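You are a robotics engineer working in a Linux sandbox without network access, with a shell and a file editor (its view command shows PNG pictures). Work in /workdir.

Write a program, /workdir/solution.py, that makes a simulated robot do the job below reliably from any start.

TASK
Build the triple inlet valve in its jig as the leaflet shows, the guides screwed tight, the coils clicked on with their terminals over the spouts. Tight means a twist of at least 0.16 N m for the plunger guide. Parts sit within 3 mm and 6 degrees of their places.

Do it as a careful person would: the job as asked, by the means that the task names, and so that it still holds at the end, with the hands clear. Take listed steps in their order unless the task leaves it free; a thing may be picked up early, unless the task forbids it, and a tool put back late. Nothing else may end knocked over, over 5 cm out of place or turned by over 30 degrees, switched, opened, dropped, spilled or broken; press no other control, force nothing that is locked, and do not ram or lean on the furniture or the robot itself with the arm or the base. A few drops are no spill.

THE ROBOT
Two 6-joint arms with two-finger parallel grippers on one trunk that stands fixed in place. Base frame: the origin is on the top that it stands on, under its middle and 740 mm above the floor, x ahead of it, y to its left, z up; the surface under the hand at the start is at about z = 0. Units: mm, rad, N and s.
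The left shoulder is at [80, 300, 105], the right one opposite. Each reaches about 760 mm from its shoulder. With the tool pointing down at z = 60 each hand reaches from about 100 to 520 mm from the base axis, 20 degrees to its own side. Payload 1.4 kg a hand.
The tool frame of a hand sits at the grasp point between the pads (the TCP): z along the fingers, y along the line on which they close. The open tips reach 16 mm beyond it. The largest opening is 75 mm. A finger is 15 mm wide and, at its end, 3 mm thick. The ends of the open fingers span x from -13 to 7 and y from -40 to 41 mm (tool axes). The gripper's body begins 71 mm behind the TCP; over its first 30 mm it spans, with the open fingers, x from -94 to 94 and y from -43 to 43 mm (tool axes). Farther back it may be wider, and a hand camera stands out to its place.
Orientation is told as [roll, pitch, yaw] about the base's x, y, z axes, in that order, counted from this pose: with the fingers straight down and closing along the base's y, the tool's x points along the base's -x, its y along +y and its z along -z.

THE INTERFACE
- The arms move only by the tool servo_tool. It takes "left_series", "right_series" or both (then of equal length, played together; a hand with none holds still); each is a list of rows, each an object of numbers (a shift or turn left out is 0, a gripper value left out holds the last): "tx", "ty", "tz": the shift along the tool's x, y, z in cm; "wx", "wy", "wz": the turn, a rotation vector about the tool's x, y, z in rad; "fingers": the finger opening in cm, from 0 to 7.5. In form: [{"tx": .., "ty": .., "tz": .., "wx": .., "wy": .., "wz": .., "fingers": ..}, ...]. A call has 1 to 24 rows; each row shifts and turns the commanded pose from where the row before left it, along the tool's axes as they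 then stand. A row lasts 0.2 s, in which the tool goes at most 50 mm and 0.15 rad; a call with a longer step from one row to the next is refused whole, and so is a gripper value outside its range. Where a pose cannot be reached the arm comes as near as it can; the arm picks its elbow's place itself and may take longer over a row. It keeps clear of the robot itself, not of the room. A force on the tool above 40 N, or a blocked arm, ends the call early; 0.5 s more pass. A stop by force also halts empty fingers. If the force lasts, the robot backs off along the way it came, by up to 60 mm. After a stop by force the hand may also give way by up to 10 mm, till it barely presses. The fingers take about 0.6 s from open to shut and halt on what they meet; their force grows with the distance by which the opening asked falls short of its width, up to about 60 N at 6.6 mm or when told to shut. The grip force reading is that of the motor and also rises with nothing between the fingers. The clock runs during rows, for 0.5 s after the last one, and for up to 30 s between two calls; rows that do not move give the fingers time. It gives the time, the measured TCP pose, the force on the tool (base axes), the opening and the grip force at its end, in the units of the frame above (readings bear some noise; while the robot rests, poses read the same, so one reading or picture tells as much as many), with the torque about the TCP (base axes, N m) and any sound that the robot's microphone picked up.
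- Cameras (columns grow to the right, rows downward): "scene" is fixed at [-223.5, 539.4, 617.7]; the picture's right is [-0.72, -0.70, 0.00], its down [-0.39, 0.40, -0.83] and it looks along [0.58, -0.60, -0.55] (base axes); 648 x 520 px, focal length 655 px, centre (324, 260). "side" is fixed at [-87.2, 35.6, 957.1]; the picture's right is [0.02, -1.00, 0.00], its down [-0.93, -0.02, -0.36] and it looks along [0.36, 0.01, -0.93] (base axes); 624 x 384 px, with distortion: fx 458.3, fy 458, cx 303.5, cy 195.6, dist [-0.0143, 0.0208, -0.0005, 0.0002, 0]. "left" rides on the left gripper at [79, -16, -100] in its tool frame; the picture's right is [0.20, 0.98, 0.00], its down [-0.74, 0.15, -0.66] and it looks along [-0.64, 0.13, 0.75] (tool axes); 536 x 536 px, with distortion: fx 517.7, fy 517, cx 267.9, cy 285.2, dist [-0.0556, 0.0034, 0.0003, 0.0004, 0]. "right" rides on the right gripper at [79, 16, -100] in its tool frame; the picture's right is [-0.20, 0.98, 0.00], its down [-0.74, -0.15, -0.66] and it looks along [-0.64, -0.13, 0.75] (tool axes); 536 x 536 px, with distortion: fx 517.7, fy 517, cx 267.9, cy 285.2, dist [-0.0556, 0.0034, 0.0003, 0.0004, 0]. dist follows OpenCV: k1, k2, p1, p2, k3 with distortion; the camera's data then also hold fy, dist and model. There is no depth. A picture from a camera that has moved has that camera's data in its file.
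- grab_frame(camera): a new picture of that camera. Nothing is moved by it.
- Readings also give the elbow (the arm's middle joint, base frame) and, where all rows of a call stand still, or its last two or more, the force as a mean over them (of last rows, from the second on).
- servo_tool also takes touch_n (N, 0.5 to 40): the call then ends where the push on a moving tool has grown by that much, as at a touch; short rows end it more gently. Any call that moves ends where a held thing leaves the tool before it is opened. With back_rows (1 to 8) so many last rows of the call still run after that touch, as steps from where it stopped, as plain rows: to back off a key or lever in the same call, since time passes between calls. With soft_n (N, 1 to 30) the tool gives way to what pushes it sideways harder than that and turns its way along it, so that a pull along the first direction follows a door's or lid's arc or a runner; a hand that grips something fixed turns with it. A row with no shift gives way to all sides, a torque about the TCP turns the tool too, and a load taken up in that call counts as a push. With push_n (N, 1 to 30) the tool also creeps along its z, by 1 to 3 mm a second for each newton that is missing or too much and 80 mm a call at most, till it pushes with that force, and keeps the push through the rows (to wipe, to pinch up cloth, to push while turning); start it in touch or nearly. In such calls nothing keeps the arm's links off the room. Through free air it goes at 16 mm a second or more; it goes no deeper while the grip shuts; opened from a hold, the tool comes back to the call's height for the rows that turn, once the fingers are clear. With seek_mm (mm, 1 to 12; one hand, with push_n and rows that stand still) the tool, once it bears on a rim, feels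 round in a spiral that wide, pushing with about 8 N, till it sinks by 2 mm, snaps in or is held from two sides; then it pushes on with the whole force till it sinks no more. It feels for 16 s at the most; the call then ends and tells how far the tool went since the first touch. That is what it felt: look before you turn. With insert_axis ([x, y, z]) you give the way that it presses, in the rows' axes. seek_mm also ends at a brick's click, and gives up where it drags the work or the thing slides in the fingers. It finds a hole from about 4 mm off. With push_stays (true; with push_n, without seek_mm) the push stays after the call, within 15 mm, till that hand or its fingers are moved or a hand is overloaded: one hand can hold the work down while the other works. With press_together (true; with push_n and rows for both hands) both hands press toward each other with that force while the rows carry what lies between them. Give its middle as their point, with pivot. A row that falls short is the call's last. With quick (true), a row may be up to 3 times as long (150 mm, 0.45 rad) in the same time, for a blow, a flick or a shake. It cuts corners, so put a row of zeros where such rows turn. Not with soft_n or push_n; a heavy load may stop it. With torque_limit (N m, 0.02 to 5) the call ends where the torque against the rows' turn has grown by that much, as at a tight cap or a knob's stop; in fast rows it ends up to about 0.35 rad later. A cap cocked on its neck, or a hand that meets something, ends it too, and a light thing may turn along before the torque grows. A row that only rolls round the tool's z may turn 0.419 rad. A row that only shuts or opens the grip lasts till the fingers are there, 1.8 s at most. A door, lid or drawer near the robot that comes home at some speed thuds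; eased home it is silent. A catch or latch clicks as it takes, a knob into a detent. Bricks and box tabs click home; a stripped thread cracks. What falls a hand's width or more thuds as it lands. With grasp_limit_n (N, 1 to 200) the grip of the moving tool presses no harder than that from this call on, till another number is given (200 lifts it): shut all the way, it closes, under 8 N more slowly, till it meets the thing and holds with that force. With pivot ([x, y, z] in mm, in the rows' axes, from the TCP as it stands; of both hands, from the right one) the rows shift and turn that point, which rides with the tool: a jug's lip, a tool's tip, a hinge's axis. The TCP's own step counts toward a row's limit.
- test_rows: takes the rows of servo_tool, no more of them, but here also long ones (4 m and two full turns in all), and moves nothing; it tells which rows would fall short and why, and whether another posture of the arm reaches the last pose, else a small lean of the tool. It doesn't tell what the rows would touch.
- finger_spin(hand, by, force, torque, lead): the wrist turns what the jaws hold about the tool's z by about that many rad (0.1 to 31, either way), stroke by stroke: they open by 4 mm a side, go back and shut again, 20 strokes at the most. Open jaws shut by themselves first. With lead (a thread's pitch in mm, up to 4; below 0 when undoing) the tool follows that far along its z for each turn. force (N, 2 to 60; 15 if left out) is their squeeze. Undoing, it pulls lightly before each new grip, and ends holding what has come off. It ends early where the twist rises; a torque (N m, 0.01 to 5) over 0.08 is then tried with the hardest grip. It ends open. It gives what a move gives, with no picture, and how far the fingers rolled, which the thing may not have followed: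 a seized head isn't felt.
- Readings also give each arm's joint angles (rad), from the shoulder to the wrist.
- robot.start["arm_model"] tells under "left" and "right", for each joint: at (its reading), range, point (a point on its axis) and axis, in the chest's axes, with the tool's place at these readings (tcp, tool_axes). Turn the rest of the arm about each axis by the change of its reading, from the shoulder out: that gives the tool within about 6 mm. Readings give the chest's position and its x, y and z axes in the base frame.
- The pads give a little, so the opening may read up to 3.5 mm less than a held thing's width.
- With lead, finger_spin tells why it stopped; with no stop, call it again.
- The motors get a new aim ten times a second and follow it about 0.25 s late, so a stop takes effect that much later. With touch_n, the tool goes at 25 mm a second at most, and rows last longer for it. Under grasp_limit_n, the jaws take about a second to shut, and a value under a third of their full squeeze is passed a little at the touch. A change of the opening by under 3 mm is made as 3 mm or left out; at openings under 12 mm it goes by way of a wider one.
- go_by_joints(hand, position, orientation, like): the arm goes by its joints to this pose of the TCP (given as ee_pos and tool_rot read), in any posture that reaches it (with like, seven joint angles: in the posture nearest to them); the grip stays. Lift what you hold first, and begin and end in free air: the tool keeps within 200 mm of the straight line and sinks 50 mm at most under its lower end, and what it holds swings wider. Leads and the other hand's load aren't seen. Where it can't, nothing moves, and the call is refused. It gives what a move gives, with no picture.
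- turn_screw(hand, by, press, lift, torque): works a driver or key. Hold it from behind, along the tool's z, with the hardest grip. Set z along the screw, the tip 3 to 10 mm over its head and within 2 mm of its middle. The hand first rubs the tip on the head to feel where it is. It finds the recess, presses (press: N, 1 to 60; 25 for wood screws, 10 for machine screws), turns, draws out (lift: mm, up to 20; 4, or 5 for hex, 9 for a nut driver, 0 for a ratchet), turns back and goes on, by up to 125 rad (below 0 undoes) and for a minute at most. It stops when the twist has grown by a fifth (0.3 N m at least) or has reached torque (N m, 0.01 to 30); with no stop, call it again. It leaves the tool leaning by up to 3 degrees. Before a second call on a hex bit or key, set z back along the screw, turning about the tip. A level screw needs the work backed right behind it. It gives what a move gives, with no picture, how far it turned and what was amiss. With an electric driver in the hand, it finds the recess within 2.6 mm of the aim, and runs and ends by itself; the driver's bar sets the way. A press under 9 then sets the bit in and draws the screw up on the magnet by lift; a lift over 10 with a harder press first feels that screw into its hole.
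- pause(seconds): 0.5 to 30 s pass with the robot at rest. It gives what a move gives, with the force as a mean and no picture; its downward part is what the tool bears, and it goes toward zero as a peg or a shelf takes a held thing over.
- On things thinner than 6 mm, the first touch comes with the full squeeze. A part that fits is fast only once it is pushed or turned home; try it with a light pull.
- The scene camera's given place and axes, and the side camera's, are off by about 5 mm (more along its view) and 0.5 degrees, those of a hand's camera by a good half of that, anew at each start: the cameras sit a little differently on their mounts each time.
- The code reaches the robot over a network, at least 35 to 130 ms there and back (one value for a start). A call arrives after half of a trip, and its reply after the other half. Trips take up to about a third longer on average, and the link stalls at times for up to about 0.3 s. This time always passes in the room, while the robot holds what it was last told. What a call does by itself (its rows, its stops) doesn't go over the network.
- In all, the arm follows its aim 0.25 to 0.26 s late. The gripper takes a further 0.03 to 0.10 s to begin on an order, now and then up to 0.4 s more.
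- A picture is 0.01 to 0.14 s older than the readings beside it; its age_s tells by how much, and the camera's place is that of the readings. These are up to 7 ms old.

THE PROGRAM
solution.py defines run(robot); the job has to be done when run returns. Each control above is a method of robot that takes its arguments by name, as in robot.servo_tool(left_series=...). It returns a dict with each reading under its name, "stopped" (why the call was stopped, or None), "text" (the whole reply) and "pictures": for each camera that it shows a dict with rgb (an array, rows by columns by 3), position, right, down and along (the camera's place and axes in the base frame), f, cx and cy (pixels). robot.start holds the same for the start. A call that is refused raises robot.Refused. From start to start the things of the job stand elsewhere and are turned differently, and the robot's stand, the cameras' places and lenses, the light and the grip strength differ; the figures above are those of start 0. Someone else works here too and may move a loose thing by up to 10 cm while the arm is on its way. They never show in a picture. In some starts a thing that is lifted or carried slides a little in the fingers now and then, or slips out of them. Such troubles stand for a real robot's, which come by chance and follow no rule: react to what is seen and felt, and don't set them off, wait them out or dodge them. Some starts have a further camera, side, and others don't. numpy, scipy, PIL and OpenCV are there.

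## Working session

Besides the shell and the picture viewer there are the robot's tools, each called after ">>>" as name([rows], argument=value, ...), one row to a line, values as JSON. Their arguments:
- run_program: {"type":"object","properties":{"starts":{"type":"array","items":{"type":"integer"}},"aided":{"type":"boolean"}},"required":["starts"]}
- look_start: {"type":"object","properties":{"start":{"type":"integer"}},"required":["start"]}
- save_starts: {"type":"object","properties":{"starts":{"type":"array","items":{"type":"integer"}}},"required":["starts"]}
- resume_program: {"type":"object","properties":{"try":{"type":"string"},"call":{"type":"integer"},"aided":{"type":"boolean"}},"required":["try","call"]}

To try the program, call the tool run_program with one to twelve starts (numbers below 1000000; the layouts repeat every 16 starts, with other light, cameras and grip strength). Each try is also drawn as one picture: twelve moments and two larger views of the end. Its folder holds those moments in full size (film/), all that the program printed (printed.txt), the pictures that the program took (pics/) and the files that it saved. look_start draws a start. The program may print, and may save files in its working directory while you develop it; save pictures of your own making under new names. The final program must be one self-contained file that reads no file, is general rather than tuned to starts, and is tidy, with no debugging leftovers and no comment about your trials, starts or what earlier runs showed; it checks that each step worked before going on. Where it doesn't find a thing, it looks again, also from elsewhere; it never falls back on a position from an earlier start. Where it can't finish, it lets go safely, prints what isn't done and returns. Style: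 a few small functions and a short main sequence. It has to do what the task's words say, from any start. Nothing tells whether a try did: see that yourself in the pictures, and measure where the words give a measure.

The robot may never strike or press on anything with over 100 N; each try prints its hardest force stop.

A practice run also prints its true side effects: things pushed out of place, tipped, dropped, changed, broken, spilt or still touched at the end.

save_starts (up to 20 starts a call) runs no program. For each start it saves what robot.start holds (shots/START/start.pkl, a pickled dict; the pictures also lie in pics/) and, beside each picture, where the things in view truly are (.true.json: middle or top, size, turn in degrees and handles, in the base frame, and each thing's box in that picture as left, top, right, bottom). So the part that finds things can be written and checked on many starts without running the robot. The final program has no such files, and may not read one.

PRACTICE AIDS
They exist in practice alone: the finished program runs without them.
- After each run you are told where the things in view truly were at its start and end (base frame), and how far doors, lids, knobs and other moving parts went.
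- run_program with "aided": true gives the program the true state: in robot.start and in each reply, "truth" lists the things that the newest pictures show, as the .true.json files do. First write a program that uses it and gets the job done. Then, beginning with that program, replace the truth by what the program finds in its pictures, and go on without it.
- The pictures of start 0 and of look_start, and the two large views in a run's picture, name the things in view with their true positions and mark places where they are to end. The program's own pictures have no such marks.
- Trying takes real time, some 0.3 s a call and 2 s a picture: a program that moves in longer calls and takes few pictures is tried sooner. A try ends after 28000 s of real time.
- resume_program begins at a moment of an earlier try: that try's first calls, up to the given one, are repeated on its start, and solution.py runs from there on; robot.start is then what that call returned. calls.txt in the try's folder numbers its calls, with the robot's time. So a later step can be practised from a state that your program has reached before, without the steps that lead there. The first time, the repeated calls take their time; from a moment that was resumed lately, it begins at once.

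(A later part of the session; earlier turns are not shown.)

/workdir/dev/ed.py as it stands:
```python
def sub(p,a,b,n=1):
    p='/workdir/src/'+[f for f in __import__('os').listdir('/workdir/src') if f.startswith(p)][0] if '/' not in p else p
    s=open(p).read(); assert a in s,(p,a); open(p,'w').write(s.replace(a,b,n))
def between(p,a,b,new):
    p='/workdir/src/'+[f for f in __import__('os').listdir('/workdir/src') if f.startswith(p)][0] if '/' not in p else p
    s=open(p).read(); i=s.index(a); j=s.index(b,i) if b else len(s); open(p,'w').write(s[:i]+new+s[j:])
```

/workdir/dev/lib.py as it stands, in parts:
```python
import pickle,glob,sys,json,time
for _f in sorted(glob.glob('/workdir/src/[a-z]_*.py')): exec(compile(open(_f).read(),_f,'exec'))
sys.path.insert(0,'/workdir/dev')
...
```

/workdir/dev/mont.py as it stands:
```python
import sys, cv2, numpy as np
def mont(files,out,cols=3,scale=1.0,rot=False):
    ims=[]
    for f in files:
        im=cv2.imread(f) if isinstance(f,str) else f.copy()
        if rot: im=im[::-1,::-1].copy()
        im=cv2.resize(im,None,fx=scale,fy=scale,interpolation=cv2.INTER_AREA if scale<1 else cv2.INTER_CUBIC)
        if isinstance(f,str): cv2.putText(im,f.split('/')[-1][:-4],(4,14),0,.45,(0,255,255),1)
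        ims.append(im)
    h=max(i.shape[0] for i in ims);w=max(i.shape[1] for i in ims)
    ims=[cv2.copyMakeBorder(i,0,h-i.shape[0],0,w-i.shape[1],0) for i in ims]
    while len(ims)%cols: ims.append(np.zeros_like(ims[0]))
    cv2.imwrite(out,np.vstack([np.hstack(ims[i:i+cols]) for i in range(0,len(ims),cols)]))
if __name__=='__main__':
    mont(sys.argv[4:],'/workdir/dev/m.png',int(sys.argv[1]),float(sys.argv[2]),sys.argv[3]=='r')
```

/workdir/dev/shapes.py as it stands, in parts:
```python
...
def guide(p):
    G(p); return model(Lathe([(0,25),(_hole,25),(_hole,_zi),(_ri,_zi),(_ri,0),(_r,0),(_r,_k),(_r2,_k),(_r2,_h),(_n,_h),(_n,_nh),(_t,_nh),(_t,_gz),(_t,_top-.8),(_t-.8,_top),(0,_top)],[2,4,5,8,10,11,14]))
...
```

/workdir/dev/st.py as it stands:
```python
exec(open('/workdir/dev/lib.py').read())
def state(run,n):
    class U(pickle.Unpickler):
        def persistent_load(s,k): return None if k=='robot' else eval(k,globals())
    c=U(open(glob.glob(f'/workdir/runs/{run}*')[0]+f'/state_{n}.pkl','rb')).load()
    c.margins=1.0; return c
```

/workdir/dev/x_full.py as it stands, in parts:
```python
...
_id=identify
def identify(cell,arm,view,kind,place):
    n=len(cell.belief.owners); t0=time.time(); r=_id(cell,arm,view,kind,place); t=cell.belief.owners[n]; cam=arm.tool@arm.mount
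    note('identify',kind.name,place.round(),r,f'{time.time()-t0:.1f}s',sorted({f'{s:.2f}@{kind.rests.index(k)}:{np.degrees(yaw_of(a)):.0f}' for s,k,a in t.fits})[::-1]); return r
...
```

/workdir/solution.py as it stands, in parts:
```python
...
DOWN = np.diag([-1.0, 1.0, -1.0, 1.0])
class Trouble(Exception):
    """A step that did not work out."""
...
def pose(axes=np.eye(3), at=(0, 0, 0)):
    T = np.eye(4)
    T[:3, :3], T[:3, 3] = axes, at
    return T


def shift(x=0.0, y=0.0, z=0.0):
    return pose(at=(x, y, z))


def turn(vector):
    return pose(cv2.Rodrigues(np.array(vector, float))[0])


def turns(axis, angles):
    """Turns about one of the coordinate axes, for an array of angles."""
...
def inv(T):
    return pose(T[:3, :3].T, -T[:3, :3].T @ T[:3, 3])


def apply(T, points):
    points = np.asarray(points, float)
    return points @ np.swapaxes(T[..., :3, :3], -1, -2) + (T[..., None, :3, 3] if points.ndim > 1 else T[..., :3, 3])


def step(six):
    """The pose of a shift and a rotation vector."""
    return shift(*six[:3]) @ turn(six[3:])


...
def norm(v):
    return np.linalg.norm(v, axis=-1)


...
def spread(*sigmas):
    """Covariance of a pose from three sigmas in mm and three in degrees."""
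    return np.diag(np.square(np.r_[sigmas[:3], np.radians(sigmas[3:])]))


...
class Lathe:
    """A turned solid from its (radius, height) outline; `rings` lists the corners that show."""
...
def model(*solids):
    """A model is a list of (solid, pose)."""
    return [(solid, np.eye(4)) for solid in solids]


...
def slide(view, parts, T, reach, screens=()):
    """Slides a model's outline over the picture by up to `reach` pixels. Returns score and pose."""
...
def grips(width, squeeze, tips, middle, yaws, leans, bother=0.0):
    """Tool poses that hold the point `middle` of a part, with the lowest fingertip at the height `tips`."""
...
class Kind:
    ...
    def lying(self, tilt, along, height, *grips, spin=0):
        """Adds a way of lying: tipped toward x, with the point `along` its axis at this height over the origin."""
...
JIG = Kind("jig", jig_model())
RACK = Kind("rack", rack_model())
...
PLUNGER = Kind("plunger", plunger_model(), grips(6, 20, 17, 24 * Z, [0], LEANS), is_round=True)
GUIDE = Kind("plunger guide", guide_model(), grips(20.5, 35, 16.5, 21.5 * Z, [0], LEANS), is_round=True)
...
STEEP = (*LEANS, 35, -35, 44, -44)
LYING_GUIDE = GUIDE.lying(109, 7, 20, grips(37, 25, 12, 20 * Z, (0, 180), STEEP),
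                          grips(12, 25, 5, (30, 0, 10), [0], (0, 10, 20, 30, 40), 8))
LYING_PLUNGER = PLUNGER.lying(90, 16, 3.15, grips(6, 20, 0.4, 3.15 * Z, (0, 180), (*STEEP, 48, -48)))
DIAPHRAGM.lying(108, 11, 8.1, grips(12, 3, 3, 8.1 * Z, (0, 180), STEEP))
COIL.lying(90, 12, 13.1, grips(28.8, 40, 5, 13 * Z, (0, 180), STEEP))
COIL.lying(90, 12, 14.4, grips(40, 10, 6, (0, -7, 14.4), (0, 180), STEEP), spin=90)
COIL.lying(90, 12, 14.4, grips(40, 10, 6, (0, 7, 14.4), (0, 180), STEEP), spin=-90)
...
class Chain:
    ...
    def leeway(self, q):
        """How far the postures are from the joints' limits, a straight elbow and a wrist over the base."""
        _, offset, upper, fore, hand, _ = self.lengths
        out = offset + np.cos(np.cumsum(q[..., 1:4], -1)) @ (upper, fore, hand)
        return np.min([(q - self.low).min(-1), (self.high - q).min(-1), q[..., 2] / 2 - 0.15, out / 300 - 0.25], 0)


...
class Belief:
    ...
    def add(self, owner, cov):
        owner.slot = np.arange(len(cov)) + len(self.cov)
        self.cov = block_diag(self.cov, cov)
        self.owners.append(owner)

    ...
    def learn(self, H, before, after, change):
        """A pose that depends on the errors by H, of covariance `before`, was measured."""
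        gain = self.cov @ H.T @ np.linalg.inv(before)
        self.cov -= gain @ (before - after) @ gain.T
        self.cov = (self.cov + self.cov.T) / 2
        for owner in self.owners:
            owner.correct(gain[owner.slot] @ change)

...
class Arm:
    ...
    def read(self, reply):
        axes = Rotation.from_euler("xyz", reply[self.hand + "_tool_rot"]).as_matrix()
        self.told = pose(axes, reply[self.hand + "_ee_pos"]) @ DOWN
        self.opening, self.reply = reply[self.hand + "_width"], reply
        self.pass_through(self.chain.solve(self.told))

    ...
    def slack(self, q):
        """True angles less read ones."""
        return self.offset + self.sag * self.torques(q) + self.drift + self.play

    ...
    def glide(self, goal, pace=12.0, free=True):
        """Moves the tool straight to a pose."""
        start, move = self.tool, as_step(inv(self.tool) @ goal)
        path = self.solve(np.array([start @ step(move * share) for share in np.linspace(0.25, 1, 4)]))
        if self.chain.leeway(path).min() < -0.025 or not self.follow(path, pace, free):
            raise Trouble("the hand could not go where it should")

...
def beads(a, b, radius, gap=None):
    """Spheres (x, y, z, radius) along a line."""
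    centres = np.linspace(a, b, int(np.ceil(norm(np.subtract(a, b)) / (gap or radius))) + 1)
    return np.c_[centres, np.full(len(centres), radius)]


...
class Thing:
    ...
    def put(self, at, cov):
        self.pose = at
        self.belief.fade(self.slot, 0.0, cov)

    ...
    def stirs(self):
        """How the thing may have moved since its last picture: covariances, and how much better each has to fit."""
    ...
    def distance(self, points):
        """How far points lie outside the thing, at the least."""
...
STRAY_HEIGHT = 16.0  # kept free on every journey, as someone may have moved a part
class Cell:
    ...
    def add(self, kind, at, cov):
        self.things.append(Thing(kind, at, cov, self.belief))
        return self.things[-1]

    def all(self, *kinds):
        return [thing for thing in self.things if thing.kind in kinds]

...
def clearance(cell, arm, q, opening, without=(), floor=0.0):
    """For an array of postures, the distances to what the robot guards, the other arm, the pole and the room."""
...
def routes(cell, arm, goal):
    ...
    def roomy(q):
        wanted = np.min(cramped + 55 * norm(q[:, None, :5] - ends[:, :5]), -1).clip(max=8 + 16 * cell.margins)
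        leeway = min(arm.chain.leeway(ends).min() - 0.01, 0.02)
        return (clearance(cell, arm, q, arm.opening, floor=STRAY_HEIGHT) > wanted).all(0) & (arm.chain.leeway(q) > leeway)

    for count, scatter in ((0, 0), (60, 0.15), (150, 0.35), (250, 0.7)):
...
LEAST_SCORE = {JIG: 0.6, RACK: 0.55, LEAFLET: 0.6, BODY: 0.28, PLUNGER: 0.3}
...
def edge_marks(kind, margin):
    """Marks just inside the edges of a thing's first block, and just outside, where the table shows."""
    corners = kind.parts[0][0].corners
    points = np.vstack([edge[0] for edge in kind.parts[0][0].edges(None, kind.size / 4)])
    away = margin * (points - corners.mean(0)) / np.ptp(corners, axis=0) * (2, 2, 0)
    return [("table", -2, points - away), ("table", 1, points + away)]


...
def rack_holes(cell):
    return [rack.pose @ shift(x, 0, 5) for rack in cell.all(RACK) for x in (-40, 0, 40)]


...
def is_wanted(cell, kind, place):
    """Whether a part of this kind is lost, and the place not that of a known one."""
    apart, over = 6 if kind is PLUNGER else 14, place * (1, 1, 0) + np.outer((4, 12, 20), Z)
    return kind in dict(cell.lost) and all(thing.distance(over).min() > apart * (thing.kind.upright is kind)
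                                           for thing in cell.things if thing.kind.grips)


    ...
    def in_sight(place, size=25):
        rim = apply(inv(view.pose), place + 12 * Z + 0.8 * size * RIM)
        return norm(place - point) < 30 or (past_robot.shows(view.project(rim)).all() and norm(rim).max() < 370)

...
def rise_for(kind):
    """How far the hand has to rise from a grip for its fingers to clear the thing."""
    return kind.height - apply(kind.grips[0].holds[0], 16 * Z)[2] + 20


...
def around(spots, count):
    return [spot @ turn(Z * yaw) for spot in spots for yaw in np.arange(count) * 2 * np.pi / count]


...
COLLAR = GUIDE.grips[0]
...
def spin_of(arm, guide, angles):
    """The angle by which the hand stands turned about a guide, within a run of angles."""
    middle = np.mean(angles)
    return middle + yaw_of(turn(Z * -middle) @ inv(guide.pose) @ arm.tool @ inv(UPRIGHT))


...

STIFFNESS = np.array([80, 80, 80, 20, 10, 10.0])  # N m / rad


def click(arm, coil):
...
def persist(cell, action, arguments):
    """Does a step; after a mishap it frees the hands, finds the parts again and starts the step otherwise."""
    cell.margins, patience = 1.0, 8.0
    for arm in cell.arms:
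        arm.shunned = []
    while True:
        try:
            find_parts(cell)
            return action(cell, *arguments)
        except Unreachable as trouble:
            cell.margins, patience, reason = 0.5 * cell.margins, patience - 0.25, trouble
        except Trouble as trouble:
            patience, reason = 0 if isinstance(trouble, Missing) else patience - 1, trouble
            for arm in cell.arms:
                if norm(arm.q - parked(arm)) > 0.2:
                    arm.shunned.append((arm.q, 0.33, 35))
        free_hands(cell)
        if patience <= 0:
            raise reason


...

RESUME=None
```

```bash
cd /workdir && cat src/h_measure.py src/i_survey.py src/j_search.py
```

```text
# ---------------------------------------------------------------- measuring with a hand's camera

FIT_NOISE = spread(0.1, 0.1, 0.1, 0.1, 0.1, 0.1)
ON_TABLE = spread(8, 8, 0.2, 0.2, 0.2, 10)
LEAST_SCORE = {JIG: 0.6, RACK: 0.55, LEAFLET: 0.6, BODY: 0.28, PLUNGER: 0.3}


def hand_view(arm):
    view = View(arm.robot.grab_frame(camera=arm.hand)["pictures"][arm.hand])
    view.screened[int(view.project(apply(inv(arm.mount), (8, 0, -58)))[1]):] = 1
    view.pose = arm.tool @ arm.mount
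    return view


def fit_mount(arm):
    """Where the camera truly sits, from the open fingers in its picture: score and pose."""
    view, parts, guess = hand_view(arm), fingers_model(arm.opening), inv(arm.mount)
    fit, _, score = refine(view, parts, slide(view, parts, guess, 30)[1], guess,
                           adjoint(arm.mount) @ spread(2.5, 2.5, 2.5, 0.4, 0.4, 0.4) @ adjoint(arm.mount).T,
                           widths=(5, 4, 3, 2, 1, 1))
    return score, inv(fit)


def screens_for(cell, arm, thing, camera):
    """The solids that may hide a thing, in the camera's frame."""
    found = placed(inv(arm.mount), fingers_model(arm.opening - 1) + fingers_model(arm.opening + 3))
    ray = thing.middle - camera[:3, 3]
    for other in cell.things:
        to = other.middle - camera[:3, 3]
        apart = np.arccos(np.clip(unit(ray) @ unit(to), -1, 1))
        if other is not thing and apart < thing.kind.size / norm(ray) + other.kind.size / norm(to):
            if norm(to) - other.kind.size < norm(ray) + thing.kind.size:
                found += placed(inv(camera) @ other.world, other.parts)
    return found


def fit_model(view, thing, guess, cov, screens):
    """The best fit near a guess: score, change of pose and its covariance. None if the thing is out of view."""
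    J = view.outline(thing.parts, guess, screens, gap=10.0)[3]
    if len(J) < 8:
        return None
    doubt = np.sqrt(np.percentile(np.sum(J @ cov * J, 1), 80))
    starts, widths = [guess], (2.5, 1.5, 1, 1)
    if doubt > 3:
        draws = np.random.default_rng(0).multivariate_normal(np.zeros(6), cov, 10 * (doubt > 8), check_valid="ignore")
        slid = [slide(view, thing.parts, guess @ step(draw), 3 * doubt + 4, screens) for draw in (np.zeros(6), *draws, *-draws)]
        starts = [start for _, start in sorted(slid, key=lambda found: -found[0])[:3]]
        widths = (5, 4, 3, 2, 1.5, 1, 1) if doubt > 12 else (3, 2, 1.5, 1, 1)
    fits = []
    for start in starts:
        fit, after, score = refine(view, thing.parts, start, guess, cov, screens, widths)
        change = as_step(inv(guess) @ fit)
        fits.append((score * (change @ np.linalg.solve(cov, change) < 30), change, after))
    return max(fits, key=first)


def measure(cell, arm, view, thing, least=0.0):
    """Fits a thing where it is expected in the picture, and learns from it.

    Tells whether it is there, or None if the picture cannot tell."""
    camera, belief = arm.tool @ arm.mount, cell.belief
    guess, screens = inv(camera) @ thing.world, screens_for(cell, arm, thing, camera)
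    H = np.zeros((6, len(belief.cov)))
    H[:, thing.slot] = np.eye(6)
    if not thing.holder:
        H[:, arm.slot] = -adjoint(inv(thing.pose) @ arm.tool) @ arm.sensitivity()
    score = 0.0
    for stir, gain in thing.stirs:
        size_error = (0.3 if gain == 1 else 0.12) * (3 if thing.squashed else 1)
        depth = np.r_[inv(guess)[:3, 3] * size_error / thing.kind.size, 0, 0, 0]
        cov = H @ belief.cov @ H.T + stir + FIT_NOISE + np.outer(depth, depth)
        found = fit_model(view, thing, guess, cov, screens)
        if found is None:
            return None
        if found[0] >= gain * score:
            (score, change, after), before, slack = found, cov, stir
        if score > 0.62:
            break
    thing.fit = guess @ step(change), score, change, slack.max() > 2 * thing.stirs[0][0].max(), 0, screens
    if score < max(least, LEAST_SCORE.get(thing.kind, 0.4)):
        return False
    belief.cov[np.ix_(thing.slot, thing.slot)] += slack
    blur = np.linalg.inv(np.linalg.inv(after) - np.linalg.inv(before) + 1e-6 * np.eye(6)) + np.diag((0.04 * change) ** 2)
    belief.learn(H, before, np.linalg.inv(np.linalg.inv(blur) + np.linalg.inv(before)), change)
    return True


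def look(cell, arm, *things, least=0.0):
    """Takes a picture and measures the things in it; tells for each whether it was seen."""
    view = hand_view(arm)
    return [measure(cell, arm, view, thing, least * (thing is things[-1])) for thing in things]


def viewpoints(cell, arm, point, ranges):
    """Tool poses that have a point in the free part of the picture, and their costs."""
    sights = arm.mount[:3, 3] + np.outer(ranges, arm.mount[:3, :3] @ unit(np.array([0, -0.2, 1])))
    leans = (turns(Y, np.radians([-30, -15, 0, 15, 30, 45]))[:, None] @ turns(X, np.radians([-25, 0, 25]))).reshape(-1, 4, 4)
    axes = (turns(Z, np.radians(np.arange(0, 360, 24)))[:, None] @ DOWN @ leans).reshape(-1, 4, 4)
    tools = np.concatenate([shift(*point) @ axes @ shift(*-sight) for sight in sights])
    steep = -(tools @ arm.mount)[:, 2, 2]
    return tools, np.where(steep > 0.5, pose_costs(cell, arm, tools, arm.opening, margin=28) + 4 * (1 - steep), np.inf)


def go_and_see(cell, point, ranges=(215, 270)):
    """Brings either hand's camera to bear on a point, each time a little otherwise; returns the arm."""
    tools, costs = zip(*(viewpoints(cell, arm, point, ranges) for arm in cell.arms))
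    costs = [cost + 0.5 * norm(arm.solve(some) - arm.q) + 3 * (norm(arm.solve(some) - arm.q) < 0.5)
             + cell.dice.uniform(0, 2, len(cost)) for arm, some, cost in zip(cell.arms, tools, costs)]
    if np.isinf(np.min(costs)):
        raise Unreachable("a place on the table cannot be seen")
    side, which = best(np.array(costs))
    travel(cell, cell.arms[side], cell.arms[side].solve(tools[side][which]))
    return cell.arms[side]


def calibrate(cell, arm, jig):
    """Learns the arm's errors by looking at the jig from postures as unlike as may be."""
    tools, costs = viewpoints(cell, arm, jig.middle, (190, 240))
    postures, seen = arm.solve(tools), 0
    novelty = np.full(len(tools), 3.0)
    for _ in range(10):
        posture = postures[np.argmin(0.15 * costs - novelty)]
        with contextlib.suppress(Trouble):
            travel(cell, arm, posture)
            seen += bool(look(cell, arm, jig)[0])
        novelty = np.minimum(novelty, norm((postures - posture) * (1.5, 1.5, 1.5, 1, 1.3, 0.6)) * 2)
        if seen == 5:
            return
    raise Trouble("the jig is not seen by the " + arm.hand + " hand")


# ---------------------------------------------------------------- finding things by colour

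TABLE = np.stack(np.meshgrid(np.arange(-75, 690, 3.0), np.arange(-690, 690, 3.0), [12.0], indexing="ij"), -1)[:, :, 0]
RIM = turns(Z, np.arange(8) * np.pi / 4)[:, :3, 0]
BLOBS = {BODY: ("pale", 22, 0.33), DIAPHRAGM: ("blue", 6, 0.2), COIL: ("red", 9, 0.08), GUIDE: ("dark", 10, 0.38),
         PLUNGER: ("other", 4, 0.11)}


@functools.lru_cache(maxsize=1)
def colours(view):
    """Masks of a picture by colour, judged against the green of the table."""
    logs = np.log(cv2.GaussianBlur(view.rgb, (0, 0), 0.8) + 8)
    tint = logs[..., 1:2] - logs[..., ::2]
    greenish = (tint > (0.15, 0.03)).all(-1)
    tint -= np.median(tint[greenish], 0) if greenish.mean() > 0.02 else (0.28, 0.15)
    table = norm(tint) < 0.14
    light = logs.mean(-1) - np.median(logs[table] if table.any() else logs)
    red, blue = -tint[..., 0], -tint[..., 1]
    plain = ~table & (red < 0.55) & (abs(blue) < 0.35)
    return dict(table=table, other=~table, light=light > 0, pale=plain & (light > -0.05), dark=plain & (light < -0.3),
                blue=(blue > 0.35) & (red < 0.1), red=(red > 0.7) & (blue > -0.5), yellow=(blue < -0.5) & (red < 0.7))


def covered(view, groups):
    """The mask of what lies behind the convex hulls of these groups of spheres."""
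    mask = np.zeros_like(view.screened)
    for spheres in groups:
        spheres = moved(inv(view.pose), spheres)
        ahead, behind = spheres[spheres[:, 2] > 20], spheres[spheres[:, 2] <= 20, None]
        cuts = ahead + (behind - ahead) * (ahead[:, 2:3] - 20) / (ahead - behind)[..., 2:3]
        spheres = np.vstack([ahead, cuts.reshape(-1, 4)])[:, None]
        if len(spheres):
            pixels = view.project((spheres[..., :3] + spheres[..., 3:] * RIM).reshape(-1, 3))
            cv2.fillConvexPoly(mask, cv2.convexHull(np.int32(pixels)), 1)
    return mask


def hull(T, corners, pad):
    return np.c_[apply(T, corners), np.full(len(corners), pad)]


def robot_hulls(cell, viewer=None):
    """Groups of spheres that take in the robot; of the viewing arm's hand only the fingers."""
    groups, fingers = [POLE[:3], POLE[3:]], []
    for arm in cell.arms:
        foot = hull(shift(*arm.chain.base[:2]), list(itertools.product((-36, 36), (-100, 100), (0,))), 0)
        groups += [foot, *link_spheres(arm.frames(arm.q))[:2 if arm is viewer else 5]]
        if arm is viewer:
            fingers = [hull(arm.tool @ at, solid.corners, 1.5) for solid, at in fingers_model(arm.opening)]
        else:
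            groups.append(moved(arm.tool, hand_spheres(arm, arm.opening)))
    return [spheres + (0, 0, 0, 14) for spheres in groups] + fingers


def fixed_views(cell):
    """New pictures from the fixed cameras, with the robot screened off."""
    views = [View(cell.robot.grab_frame(camera=name)["pictures"][name])
             for name in ("scene", "side") if name in cell.robot.start["pictures"]]
    for view in views:
        view.screened = covered(view, robot_hulls(cell))
    return views


def sample(view, mask, points):
    """A mask's values where these points of the room lie in the picture."""
    pixels = view.project(apply(inv(view.pose), points.reshape(-1, points.shape[-2], 3)))
    return cv2.remap(np.float32(mask), np.float32(pixels), None, cv2.INTER_LINEAR).reshape(points.shape[:-1])


def locate(views, marks, xs, ys):
    """How well marks (colour, weight, points) suit one camera's pictures at best, and at which pose on the table."""
    places = np.array([shift(x, y) for x in np.arange(*xs, 8) for y in np.arange(*ys, 8)])
    places = places[:, None] @ turns(Z, np.radians(np.arange(-18, 19, 3)))
    masks = [{name: mask & (view.screened == 0) for name, mask in colours(view).items()} for view in views]
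    score = 0
    for colour, weight, points in marks:
        mask = np.any([found[colour] for found in masks], 0)
        score += weight * np.array([sample(views[0], mask, apply(row, points)).mean(-1) for row in places])
    return score.max(), level(places[score > score.max() - 0.03].mean(0))


def edge_marks(kind, margin):
    """Marks just inside the edges of a thing's first block, and just outside, where the table shows."""
    corners = kind.parts[0][0].corners
    points = np.vstack([edge[0] for edge in kind.parts[0][0].edges(None, kind.size / 4)])
    away = margin * (points - corners.mean(0)) / np.ptp(corners, axis=0) * (2, 2, 0)
    return [("table", -2, points - away), ("table", 1, points + away)]


def blobs(cell, view, kinds, pad):
    """Kinds and places of the colour blobs that stand on the table and are none of the known things."""
    def behind(things):
        return covered(view, [hull(t.world, t.kind.corners, pad * (1 + (t.kind is LEAFLET))) for t in things]) > 0

    free = (view.screened == 0) & ~behind(t for t in cell.things if t.kind is not RACK)
    masks, found, rack = colours(view), [], behind(cell.all(RACK))
    masks = dict(masks, dark=masks["dark"] & ~rack, other=masks["other"] & (~rack | masks["light"]))

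    def share(mask, sigma):
        return cv2.GaussianBlur(sample(view, mask & free, TABLE), (0, 0), sigma / 3)

    on_table = share(masks["table"], 45) > 0.5 * share(free, 45)
    on_table[[0, -1]] = False
    for kind in kinds:
        colour, sigma, least = BLOBS[kind]
        mass = share(masks[colour], sigma)
        peaks = (mass == cv2.dilate(mass, np.ones((sigma + 7,) * 2))) & (mass > least) & on_table
        found += [(kind, place * (1, 1, 0)) for place in TABLE[peaks]]
    return found
# ---------------------------------------------------------------- taking stock

ROUGHLY = spread(12, 12, 0.2, 0.1, 0.1, 2.5)
IN_RACK = spread(1, 1, 0.2, 1.5, 1.5, 1)
FIXTURES = ((JIG, edge_marks(JIG, 8) + [("yellow", 0.3, beads((-42, -40, 8), (-42, 40, 8), 20)[:, :3])], (120, 420), 0.4),
            (RACK, edge_marks(RACK, 8) + [("dark", 0.5, beads((-50, 0, 8), (50, 0, 8), 20)[:, :3])], (120, 420), 0.4),
            (LEAFLET, edge_marks(LEAFLET, 8), (400, 730), 0.1))


def find_fixtures(cell):
    """Swings the folded arms about till the fixed cameras show the fixtures; returns poses and pictures."""
    views, mounts = [fixed_views(cell)], {arm: [] for arm in cell.arms}
    for swing in (0, 105, 50, -25, 80, 25):
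        for arm in cell.arms:
            arm.set_fingers(75)
            if not arm.follow([folded(arm, swing * DEG)], 42):
                raise Trouble("the arm was stopped on its way")
            mounts[arm].append(fit_mount(arm))
        views.append(fixed_views(cell))
        found = [max((locate(camera, marks, xs, (-420, 420)) for camera in zip(*views)), key=first)
                 for _, marks, xs, _ in FIXTURES if len(views) > 3]
        if found and all(score > least for (score, _), (*_, least) in zip(found, FIXTURES)):
            for arm in cell.arms:
                arm.mount = max(mounts[arm], key=first)[1]
            return [at for _, at in found], [view for some in views for view in some]
    raise Trouble("the jig, the rack or the leaflet is not in sight")


def survey(cell):
    """Finds the jig, the rack and the leaflet, and sets both arms against the jig."""
    places, views = find_fixtures(cell)
    jig, rack, _ = (cell.add(kind, at, ROUGHLY) for (kind, *_), at in zip(FIXTURES, places))
    for arm in cell.arms:
        calibrate(cell, arm, jig)
    cell.belief.pin(jig)
    for _ in range(8):
        with contextlib.suppress(Trouble):
            if look(cell, go_and_see(cell, rack.middle, (250, 280)), jig, rack, least=0.72)[1]:
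                break
    else:
        raise Trouble("the rack is not seen by the hands")
    cell.lost = [(kind, jig.middle * (1, 1, 0)) for kind in (BODY, *3 * (DIAPHRAGM, PLUNGER, GUIDE, COIL))]
    cell.hints = [blob for view in views for blob in blobs(cell, view, (BODY, DIAPHRAGM, GUIDE, COIL), 14)]


def rack_holes(cell):
    return [rack.pose @ shift(x, 0, 5) for rack in cell.all(RACK) for x in (-40, 0, 40)]


def floor_under(cell, place):
    return RACK.height * any(rack.distance(np.r_[place[:2], 5])[0] < 0 for rack in cell.all(RACK))


def flat_poses(cell, rest, place):
    """The poses in which a part may rest near a place, on the table or on the rack."""
    return [shift(*place[:2], z) @ turn(Z * yaw * DEG) @ shift(*-rest.middle[:2])
            for z in {floor_under(cell, near) for near in place + 12 * RIM}
            for yaw in np.arange(0, 360, 360 if rest.is_round else 7.5)]


def askew_poses(cell, rest, at):
    """The like, with their covariances, for a part that leans on something or a plunger in a hole's mouth."""
    holes = [hole for hole in rack_holes(cell) if rest.upright is PLUNGER and norm((hole - at)[:2, 3]) < 30]
    return ([(rest, at @ shift(z=2) @ turn(Y * tilt * DEG), spread(6, 6, 3, 4, 8, 10))
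             for tilt in (-10, 0, 10) if rest is not PLUNGER]
            + [(PLUNGER, hole @ shift(z=5) @ spin @ turn(Y * 18 * DEG), spread(0.7, 0.7, 2, 8, 8, 1))
               for hole in holes for spin in PLUNGER.spins[::2]])


def suits_plunger(view, at):
    """Whether the picture gleams where a plunger would have its head, and is no lighter at its black band."""
    band, beyond = sample(view, view.rgb.mean(2), apply(at, [2.5 * Z, 31.7 * Z]))
    return band < 1.3 * beyond and sample(view, colours(view)["light"], apply(at, 2 * RIM + 29.5 * Z)).max() > 0.5


def identify(cell, arm, view, kind, place):
    """Tries the ways in which a part may lie near a place, and keeps the best if it fits the picture."""
    thing, camera = cell.add(kind, shift(*place), ON_TABLE), view.pose
    screens = screens_for(cell, arm, thing, camera)
    pixels_per_mm = view.K[0, 0] / norm(place - camera[:3, 3])

    def slid(rest, at, reach=12 + kind.size / 4):
        return slide(view, rest.parts, inv(camera) @ at, reach * pixels_per_mm, screens)

    def tried(rest, at, cov=None):
        start = slid(rest, at) if cov is None else slid(rest, at, 3)
        fit, _, score = refine(view, rest.parts, start[1], inv(camera) @ at,
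                               spread(15, 15, 1.5, 0.7, 0.7, 10) if cov is None else cov, screens, (4, 3, 2, 1, 1))
        fit = camera @ fit
        score *= kind is not PLUNGER or suits_plunger(view, fit @ rest.lie)
        if cov is not None:
            return score, rest, fit
        floor = floor_under(cell, apply(fit, rest.middle))
        return score * (abs(floor - at[2, 3]) < 1), rest, shift(z=floor) @ level(fit)

    fits = []
    for rest in kind.rests:
        poses = sorted(flat_poses(cell, rest, place), key=lambda at: -slid(rest, at)[0])
        found = [tried(rest, at) for at in poses[:5]]
        flipped = max(found, key=first)[2] @ shift(*rest.middle) @ turn(Z * np.pi) @ shift(*-rest.middle)
        fits += found + ([] if rest.is_round else [tried(rest, flipped)])
    score, thing.kind, at = max(fits, key=first)
    rivals = [other for other, rest, there in fits if rest is not thing.kind
              or not rest.is_round and abs(yaw_of(inv(at) @ there)) > 0.5]
    thing.fits = fits
    thing.put(at, spread(4, 4, 0.2, 0.2, 0.2, 3))
    askew = max((tried(*one) for one in askew_poses(cell, thing.kind, at)), key=first, default=[0])
    if askew[0] > score + 0.08:
        thing.kind = askew[1]
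        thing.put(askew[2], spread(4, 4, 2, 3, 3, 3))
    least = max(max(rivals, default=0) + 0.05, 0.42)
    return keep_if_seen(cell, arm, view, thing, least if max(score, askew[0]) > 0.2 else np.inf)


def keep_if_seen(cell, arm, view, thing, least):
    """Strikes a newly added part off the list of lost ones if the picture bears it out."""
    if measure(cell, arm, view, thing, least):
        del cell.lost[[kind for kind, _ in cell.lost].index(thing.kind.upright)]
        return True
    cell.things.remove(thing)
    return False


def is_wanted(cell, kind, place):
    """Whether a part of this kind is lost, and the place not that of a known one."""
    apart, over = 6 if kind is PLUNGER else 14, place * (1, 1, 0) + np.outer((4, 12, 20), Z)
    return kind in dict(cell.lost) and all(thing.distance(over).min() > apart * (thing.kind.upright is kind)
                                           for thing in cell.things if thing.kind.grips)


def search_at(cell, point):
    """Looks at a point and takes stock of the lost parts round it; returns a test for what was well in sight."""
    arm = go_and_see(cell, point + 12 * Z)
    view = hand_view(arm)
    past_robot = copy.copy(view)
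    past_robot.screened = view.screened | covered(view, robot_hulls(cell, arm))
    for thing in cell.all(JIG, RACK, LEAFLET):
        measure(cell, arm, past_robot, thing)
    view.pose = past_robot.pose = arm.tool @ arm.mount

    def in_sight(place, size=25):
        rim = apply(inv(view.pose), place + 12 * Z + 0.8 * size * RIM)
        return norm(place - point) < 30 or (past_robot.shows(view.project(rim)).all() and norm(rim).max() < 370)

    for hole in rack_holes(cell):
        if is_wanted(cell, PLUNGER, hole[:3, 3]) and in_sight(hole[:3, 3], PLUNGER.size):
            keep_if_seen(cell, arm, view, cell.add(PLUNGER, hole, IN_RACK), 0.43)
    cell.hints = [(kind, place) for kind, place in cell.hints if not in_sight(place, kind.size)]
    for kind in BLOBS:
        sought = kind in dict(cell.lost) and (kind is not PLUNGER or len(dict(cell.lost)) == 1)
        holes = [hole[:3, 3] for hole in rack_holes(cell) if kind is PLUNGER and in_sight(hole[:3, 3])]
        for place in holes + [place for _, place in blobs(cell, past_robot, [kind], 4)] if sought else ():
            if is_wanted(cell, kind, place) and sum(norm(place - failed) < 25 for failed in cell.failures) < 3:
                if in_sight(place, kind.size) and not identify(cell, arm, view, kind, place):
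                    cell.failures.append(place)
                cell.hints.append((kind, place))
    return in_sight


def comb_table(cell):
    """Looks for the lost parts: where colour blobs hint at them, and then all over the table."""
    unseen = [place * (1, 1, 0) for place in TABLE[25::22, 10::22].reshape(-1, 3)]
    cell.hints += 9 * [(PLUNGER, hole[:3, 3]) for hole in rack_holes(cell)]
    cell.hints += cell.lost
    cell.failures, cell.floor = [], UNKNOWN_HEIGHT
    while cell.lost and unseen:
        hints = [place for kind, place in cell.hints if is_wanted(cell, kind, place)]
        if hints:
            point = max(hints, key=lambda place: np.sum(norm(hints - place) < 30))
        else:
            point = min(unseen, key=lambda place: norm(place - cell.lost[0][1]))
        try:
            in_sight = search_at(cell, point)
        except Unreachable:
            cell.hints = [hint for hint in cell.hints if norm(hint[1] - point) > 30]
            unseen = [place for place in unseen if norm(place - point) > 30]
        else:
            unseen = [place for place in unseen if not in_sight(place)]


def find_parts(cell):
    for _ in range(2):
        if cell.lost:
            comb_table(cell)
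    if cell.lost:
        raise Missing("a " + cell.lost[0][0].name + " is nowhere to be seen")
    cell.floor, cell.hints = 0.0, []
```

```bash
cd /workdir && cat > /tmp/e3.py <<'EOF'
exec(open('/workdir/dev/ed.py').read())
sub('h_','''    thing.fit = guess @ step(change), score, change, slack.max() > 2 * thing.stirs[0][0].max(), 0, screens
''','')
sub('j_','''    thing.fits = fits
''','')
sub('j_','''def identify(cell, arm, view, kind, place):
    """Tries the ways in which a part may lie near a place, and keeps the best if it fits the picture."""''','''def identify(cell, arm, view, kind, place, lead):
    """Tries the ways in which a part may lie near a place; keeps the best if it fits, by `lead` better than others."""''')
sub('j_','default=0) + 0.05, 0.42)','default=0) + lead, 0.42)')
sub('j_','''            if is_wanted(cell, kind, place) and sum(norm(place - failed) < 25 for failed in cell.failures) < 3:
                if in_sight(place, kind.size) and not identify(cell, arm, view, kind, place):
''','''            failures = sum(norm(place - failed) < 25 for failed in cell.failures)
            if is_wanted(cell, kind, place) and failures < 3:
                if in_sight(place, kind.size) and not identify(cell, arm, view, kind, place, 0.05 - 0.018 * failures):
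''')
sub('m_','patience - 0.25','patience - 0.125')
sub('m_','''

STIFFNESS = np''','''STIFFNESS = np''')
s=open('/workdir/dev/x_full.py').read()
EOF
python3 /tmp/e3.py; sed -i 's/def identify(cell,arm,view,kind,place):/def identify(cell,arm,view,kind,place,lead):/; s/r=_id(cell,arm,view,kind,place);/r=_id(cell,arm,view,kind,place,lead);/' dev/x_full.py dev/x_log.py
cat > build.py <<'EOF'
import sys,glob,base64,zlib
mods=sorted(glob.glob('/workdir/src/[a-z]_*.py'))
s='\n\n\n'.join(open(f).read().strip('\n') for f in mods)+'\n'
res='RESUME=None\n'
if sys.argv[1:]:
    a="    if score < max(least, LEAST_SCORE"; assert s.count(a)==1
    s=s.replace(a,"    thing.fit = guess @ step(change), score, change, slack.max() > 2 * thing.stirs[0][0].max(), 0, screens\n"+a)
    a="    thing.put(at, spread(4, 4, 0.2, 0.2, 0.2, 3))"; assert s.count(a)==1
    s=s.replace(a,"    thing.fits = fits\n"+a)
for t in sys.argv[1:]:
    if '@' in t:
        r,n=t.split('@'); d=glob.glob(f'/workdir/runs/{r}*')[0]
        res=f"RESUME=({base64.b64encode(zlib.compress(open(f'{d}/state_{n}.pkl','rb').read()))!r},{n})\n"
    else: s+='\n\n'+open(f'/workdir/dev/{t}.py').read()
if sys.argv[1:]: s+='\n'+res
open('/workdir/solution.py','w').write(s.rstrip('\n')+'\n')
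compile(s,'solution.py','exec'); print(len(s.split('\n')),'lines')
EOF
python3 build.py; awk 'length>120{print FILENAME":"FNR": "$0}' src/*.py
cat > dev/unused.py <<'EOF'
import ast,collections,re
s=open('/workdir/solution.py').read(); t=ast.parse(s)
loads=collections.Counter(); stores=set(); attrs_l=collections.Counter(); attrs_s=set(); funcs=set()
for n in ast.walk(t):
    if isinstance(n,ast.Name): (loads.update([n.id]) if isinstance(n.ctx,ast.Load) else stores.add(n.id))
    elif isinstance(n,ast.Attribute): (attrs_l.update([n.attr]) if isinstance(n.ctx,ast.Load) else attrs_s.add(n.attr))
    elif isinstance(n,(ast.FunctionDef,ast.ClassDef)): funcs.add(n.name)
    elif isinstance(n,(ast.Import,ast.ImportFrom)): stores|={(a.asname or a.name) for a in n.names}
print('names',[x for x in stores if not loads[x]]); print('attrs',[x for x in attrs_s if not attrs_l[x]]); print('funcs',[x for x in funcs if not loads[x] and not attrs_l[x]])
for f in ast.walk(t):
    if isinstance(f,ast.FunctionDef):
        used={n.id for n in ast.walk(f) if isinstance(n,ast.Name) and isinstance(n.ctx,ast.Load)}
        st={n.id for n in ast.walk(f) if isinstance(n,ast.Name) and isinstance(n.ctx,ast.Store)}
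        un=[a.arg for a in f.args.args if a.arg not in used and a.arg!='self']+[x for x in st if x not in used and x!='_']
        if un: print(f.name,un)
        if f.end_lineno-f.lineno>26: print('long',f.name,f.end_lineno-f.lineno+1)
print(len(funcs),'functions;', len(re.findall('\n\n\n\n',s)),'triple blanks')
EOF
python3 dev/unused.py
```

```text
1880 lines
src/d_parts.py:44:     return model(Lathe([(0, 0), (2.3, 0), (3.15, 0.9), (3.15, 4.1), (3.15, 29.1), (2.3, 30.1), (0, 30.1)], [2, 3, 4, 5]))
src/f_arm.py:126:         position, orientation, angles = (self.reply[self.hand + key] for key in ("_ee_pos", "_tool_rot", "_joint angles"))
src/g_room.py:205:         return (clearance(cell, arm, q, arm.opening, floor=STRAY_HEIGHT) > wanted).all(0) & (arm.chain.leeway(q) > leeway)
src/h_measure.py:46:         slid = [slide(view, thing.parts, guess @ step(draw), 3 * doubt + 4, screens) for draw in (np.zeros(6), *draws, *-draws)]
src/h_measure.py:82:     blur = np.linalg.inv(np.linalg.inv(after) - np.linalg.inv(before) + 1e-6 * np.eye(6)) + np.diag((0.04 * change) ** 2)
src/h_measure.py:96:     leans = (turns(Y, np.radians([-30, -15, 0, 15, 30, 45]))[:, None] @ turns(X, np.radians([-25, 0, 25]))).reshape(-1, 4, 4)
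src/j_search.py:5: FIXTURES = ((JIG, edge_marks(JIG, 8) + [("yellow", 0.3, beads((-42, -40, 8), (-42, 40, 8), 20)[:, :3])], (120, 420), 0.4),
src/l_task.py:53:     holes = around([hole for hole in rack_holes(cell) if all(t.distance(apply(hole, 14 * Z))[0] > 6 for t in others)], 24)
src/l_task.py:86:     return max((list(run) for ok, run in itertools.groupby(order, dict(zip(order, able)).get) if ok), key=len, default=[])
src/l_task.py:132:             arm.glide(shift(z=rise_for(GUIDE)) @ guide.pose @ turn(Z * spin_of(arm, guide, angles)) @ COLLAR.holds[hold], 9)
names ['_', 'LYING_GUIDE', 'AXES']
attrs []
funcs ['__init__']
long routes 30
long measure 28
long identify 36
long search_at 28
long insert 29
edges ['eye']
194 functions; 0 triple blanks
```

```bash
cd /workdir && cat > /tmp/e4.py <<'EOF'
exec(open('/workdir/dev/ed.py').read())
sub('d_','''    return model(Lathe([(0, 0), (2.3, 0), (3.15, 0.9), (3.15, 4.1), (3.15, 29.1), (2.3, 30.1), (0, 30.1)], [2, 3, 4, 5]))
''','''    return model(Lathe([(0, 0), (2.3, 0), (3.15, 0.9), (3.15, 4.1), (3.15, 29.1), (2.3, 30.1), (0, 30.1)],
                       [2, 3, 4, 5]))
''')
sub('d_','''LYING_GUIDE = GUIDE.lying(109, 7, 20, grips(37, 25, 12, 20 * Z, (0, 180), STEEP),
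                          grips(12, 25, 5, (30, 0, 10), [0], (0, 10, 20, 30, 40), 8))
LYING_PLUNGER = PLUNGER.lying(90, 16, 3.15, grips(6, 20, 0.4, 3.15 * Z, (0, 180), (*STEEP, 48, -48)))
''','''LYING_PLUNGER = PLUNGER.lying(90, 16, 3.15, grips(6, 20, 0.4, 3.15 * Z, (0, 180), (*STEEP, 48, -48)))
GUIDE.lying(109, 7, 20, grips(37, 25, 12, 20 * Z, (0, 180), STEEP),
            grips(12, 25, 5, (30, 0, 10), [0], (0, 10, 20, 30, 40), 8))
''')
sub('f_','''        position, orientation, angles = (self.reply[self.hand + key] for key in ("_ee_pos", "_tool_rot", "_joint angles"))
        with contextlib.suppress(self.robot.Refused):
            self.read(self.robot.go_by_joints(hand=self.hand, position=position, orientation=orientation, like=angles))
''','''        place, axes, angles = (self.reply[self.hand + key] for key in ("_ee_pos", "_tool_rot", "_joint angles"))
        with contextlib.suppress(self.robot.Refused):
            self.read(self.robot.go_by_joints(hand=self.hand, position=place, orientation=axes, like=angles))
''')
sub('g_','''        leeway = min(arm.chain.leeway(ends).min() - 0.01, 0.02)
        return (clearance(cell, arm, q, arm.opening, floor=STRAY_HEIGHT) > wanted).all(0) & (arm.chain.leeway(q) > leeway)
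''','''        in_range = arm.chain.leeway(q) > min(arm.chain.leeway(ends).min() - 0.01, 0.02)
        return in_range & (clearance(cell, arm, q, arm.opening, floor=STRAY_HEIGHT) > wanted).all(0)
''')
sub('h_','''        slid = [slide(view, thing.parts, guess @ step(draw), 3 * doubt + 4, screens) for draw in (np.zeros(6), *draws, *-draws)]
''','''        slid = [slide(view, thing.parts, guess @ step(draw), 3 * doubt + 4, screens)
                for draw in (np.zeros(6), *draws, *-draws)]
''')
sub('h_','''    blur = np.linalg.inv(np.linalg.inv(after) - np.linalg.inv(before) + 1e-6 * np.eye(6)) + np.diag((0.04 * change) ** 2)
    belief.learn(H, before, np.linalg.inv(np.linalg.inv(blur) + np.linalg.inv(before)), change)
    return True
''','''    belief.learn(H, before, tempered(before, after, change), change)
    return True
''')
sub('h_','''def measure(cell''','''def tempered(before, after, change):
    """The covariance after a fit, with the less trust in it the farther it has moved the pose."""
    known = np.linalg.inv(before)
    blur = np.linalg.inv(np.linalg.inv(after) - known + 1e-6 * np.eye(6)) + np.diag((0.04 * change) ** 2)
    return np.linalg.inv(np.linalg.inv(blur) + known)


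def measure(cell''')
sub('h_','''    leans = (turns(Y, np.radians([-30, -15, 0, 15, 30, 45]))[:, None] @ turns(X, np.radians([-25, 0, 25]))).reshape(-1, 4, 4)
    axes = (turns(Z, np.radians(np.arange(0, 360, 24)))[:, None] @ DOWN @ leans).reshape(-1, 4, 4)
''','''    leans = turns(Y, np.radians([-30, -15, 0, 15, 30, 45]))[:, None] @ turns(X, np.radians([-25, 0, 25]))
    axes = (turns(Z, np.radians(np.arange(0, 360, 24)))[:, None, None] @ DOWN @ leans).reshape(-1, 4, 4)
''')
sub('j_','''FIXTURES = ((JIG, edge_marks(JIG, 8) + [("yellow", 0.3, beads((-42, -40, 8), (-42, 40, 8), 20)[:, :3])], (120, 420), 0.4),
            (RACK, edge_marks(RACK, 8) + [("dark", 0.5, beads((-50, 0, 8), (50, 0, 8), 20)[:, :3])], (120, 420), 0.4),
''','''JIG_LABEL = ("yellow", 0.3, beads((-42, -40, 8), (-42, 40, 8), 20)[:, :3])
RACK_SPINE = ("dark", 0.5, beads((-50, 0, 8), (50, 0, 8), 20)[:, :3])
FIXTURES = ((JIG, [*edge_marks(JIG, 8), JIG_LABEL], (120, 420), 0.4),
            (RACK, [*edge_marks(RACK, 8), RACK_SPINE], (120, 420), 0.4),
''')
sub('l_','''    holes = around([hole for hole in rack_holes(cell) if all(t.distance(apply(hole, 14 * Z))[0] > 6 for t in others)], 24)
    if not holes:
        raise Trouble("the rack has no free hole")
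''','''    free = [hole for hole in rack_holes(cell) if all(t.distance(apply(hole, 14 * Z))[0] > 6 for t in others)]
    if not free:
        raise Trouble("the rack has no free hole")
    holes = around(free, 24)
''')
sub('l_','''    return max((list(run) for ok, run in itertools.groupby(order, dict(zip(order, able)).get) if ok), key=len, default=[])
''','''    runs = [list(run) for ok, run in itertools.groupby(order, dict(zip(order, able)).get) if ok]
    return max(runs, key=len, default=[])
''')
sub('l_','''            arm.glide(shift(z=rise_for(GUIDE)) @ guide.pose @ turn(Z * spin_of(arm, guide, angles)) @ COLLAR.holds[hold], 9)
''','''            spun = guide.pose @ turn(Z * spin_of(arm, guide, angles))
            arm.glide(shift(z=rise_for(GUIDE)) @ spun @ COLLAR.holds[hold], 9)
''')
EOF
python3 /tmp/e4.py; sed -i '1s/^/LYING_GUIDE=GUIDE.rests[1]\n/' dev/x_log.py; grep -n "LYING_GUIDE" dev/lib.py dev/st.py; cat dev/lib.py | head -20; python3 build.py; awk 'length>120' solution.py; python3 dev/unused.py | head -3; grep -n "^#\|  # " solution.py
```

```text
import pickle,glob,sys,json,time
for _f in sorted(glob.glob('/workdir/src/[a-z]_*.py')): exec(compile(open(_f).read(),_f,'exec'))
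sys.path.insert(0,'/workdir/dev')
from mont import mont
np.set_printoptions(suppress=True,precision=2,linewidth=170)
def draw(view,parts,T,screens=(),zoom=2,crop=True,size=530,label=''):
    P,px,n,J=view.outline(parts,T,screens,gap=3)
    im=np.uint8(255*(view.rgb[:,:,::-1]/255).clip(0,1)**.7)
    if crop and len(px):
        lo,hi=px.min(0)-15,px.max(0)+15; c=(lo+hi)/2; w=max(hi-lo)
    else: c=np.array(im.shape[1::-1])/2; w=max(im.shape)
    s=size/w; M=np.array([[-s,0,size/2+s*c[0]],[0,-s,size/2+s*c[1]]])
    im=cv2.warpAffine(im,M,(size,size),flags=cv2.INTER_CUBIC)
    for p in px@M[:,:2].T+M[:,2]: cv2.circle(im,tuple(np.int32(p*16)),14,(255,0,255),-1,cv2.LINE_AA,4)
    cv2.putText(im,label,(4,16),0,.55,(0,255,255),1)
    return im
def tool(r,h): return pose(Rotation.from_euler('xyz',r[h+'_tool_rot']).as_matrix(),r[h+'_ee_pos'])@DOWN
def bundle(build,params,items,free,rounds=(3,2,1.5,1,1,1,1),sig=2.0):
    """items: dict(view,T,prior,cov,screens)"""
    p0=dict(params)
1893 lines
names ['_', 'AXES']
attrs []
funcs ['__init__']
20:# ---------------------------------------------------------------- poses (4 x 4)
116:# ---------------------------------------------------------------- solids
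218:# ---------------------------------------------------------------- pictures and model fitting
328:# ---------------------------------------------------------------- the things of the job
473:# ---------------------------------------------------------------- arm geometry
530:# ---------------------------------------------------------------- what is known, and how well
564:# ---------------------------------------------------------------- the arms
742:# ---------------------------------------------------------------- the work cell and the room in it
857:UNKNOWN_HEIGHT = 35.0  # kept free over the table while parts are unaccounted for
858:STRAY_HEIGHT = 16.0  # kept free on every journey, as someone may have moved a part
992:# ---------------------------------------------------------------- measuring with a hand's camera
1129:# ---------------------------------------------------------------- finding things by colour
1240:# ---------------------------------------------------------------- taking stock
1431:# ---------------------------------------------------------------- picking and placing
1579:# ---------------------------------------------------------------- the steps of the job
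1657:TIGHT = 0.4  # N m as read: the 0.16 that is asked for, the wrist's friction and a reserve
1718:STIFFNESS = np.array([80, 80, 80, 20, 10, 10.0])  # N m / rad
```

```bash
cd /workdir && python3 build.py x_log x_full && cp -r src /tmp/src_ctx9a
```

```text
2040 lines
```

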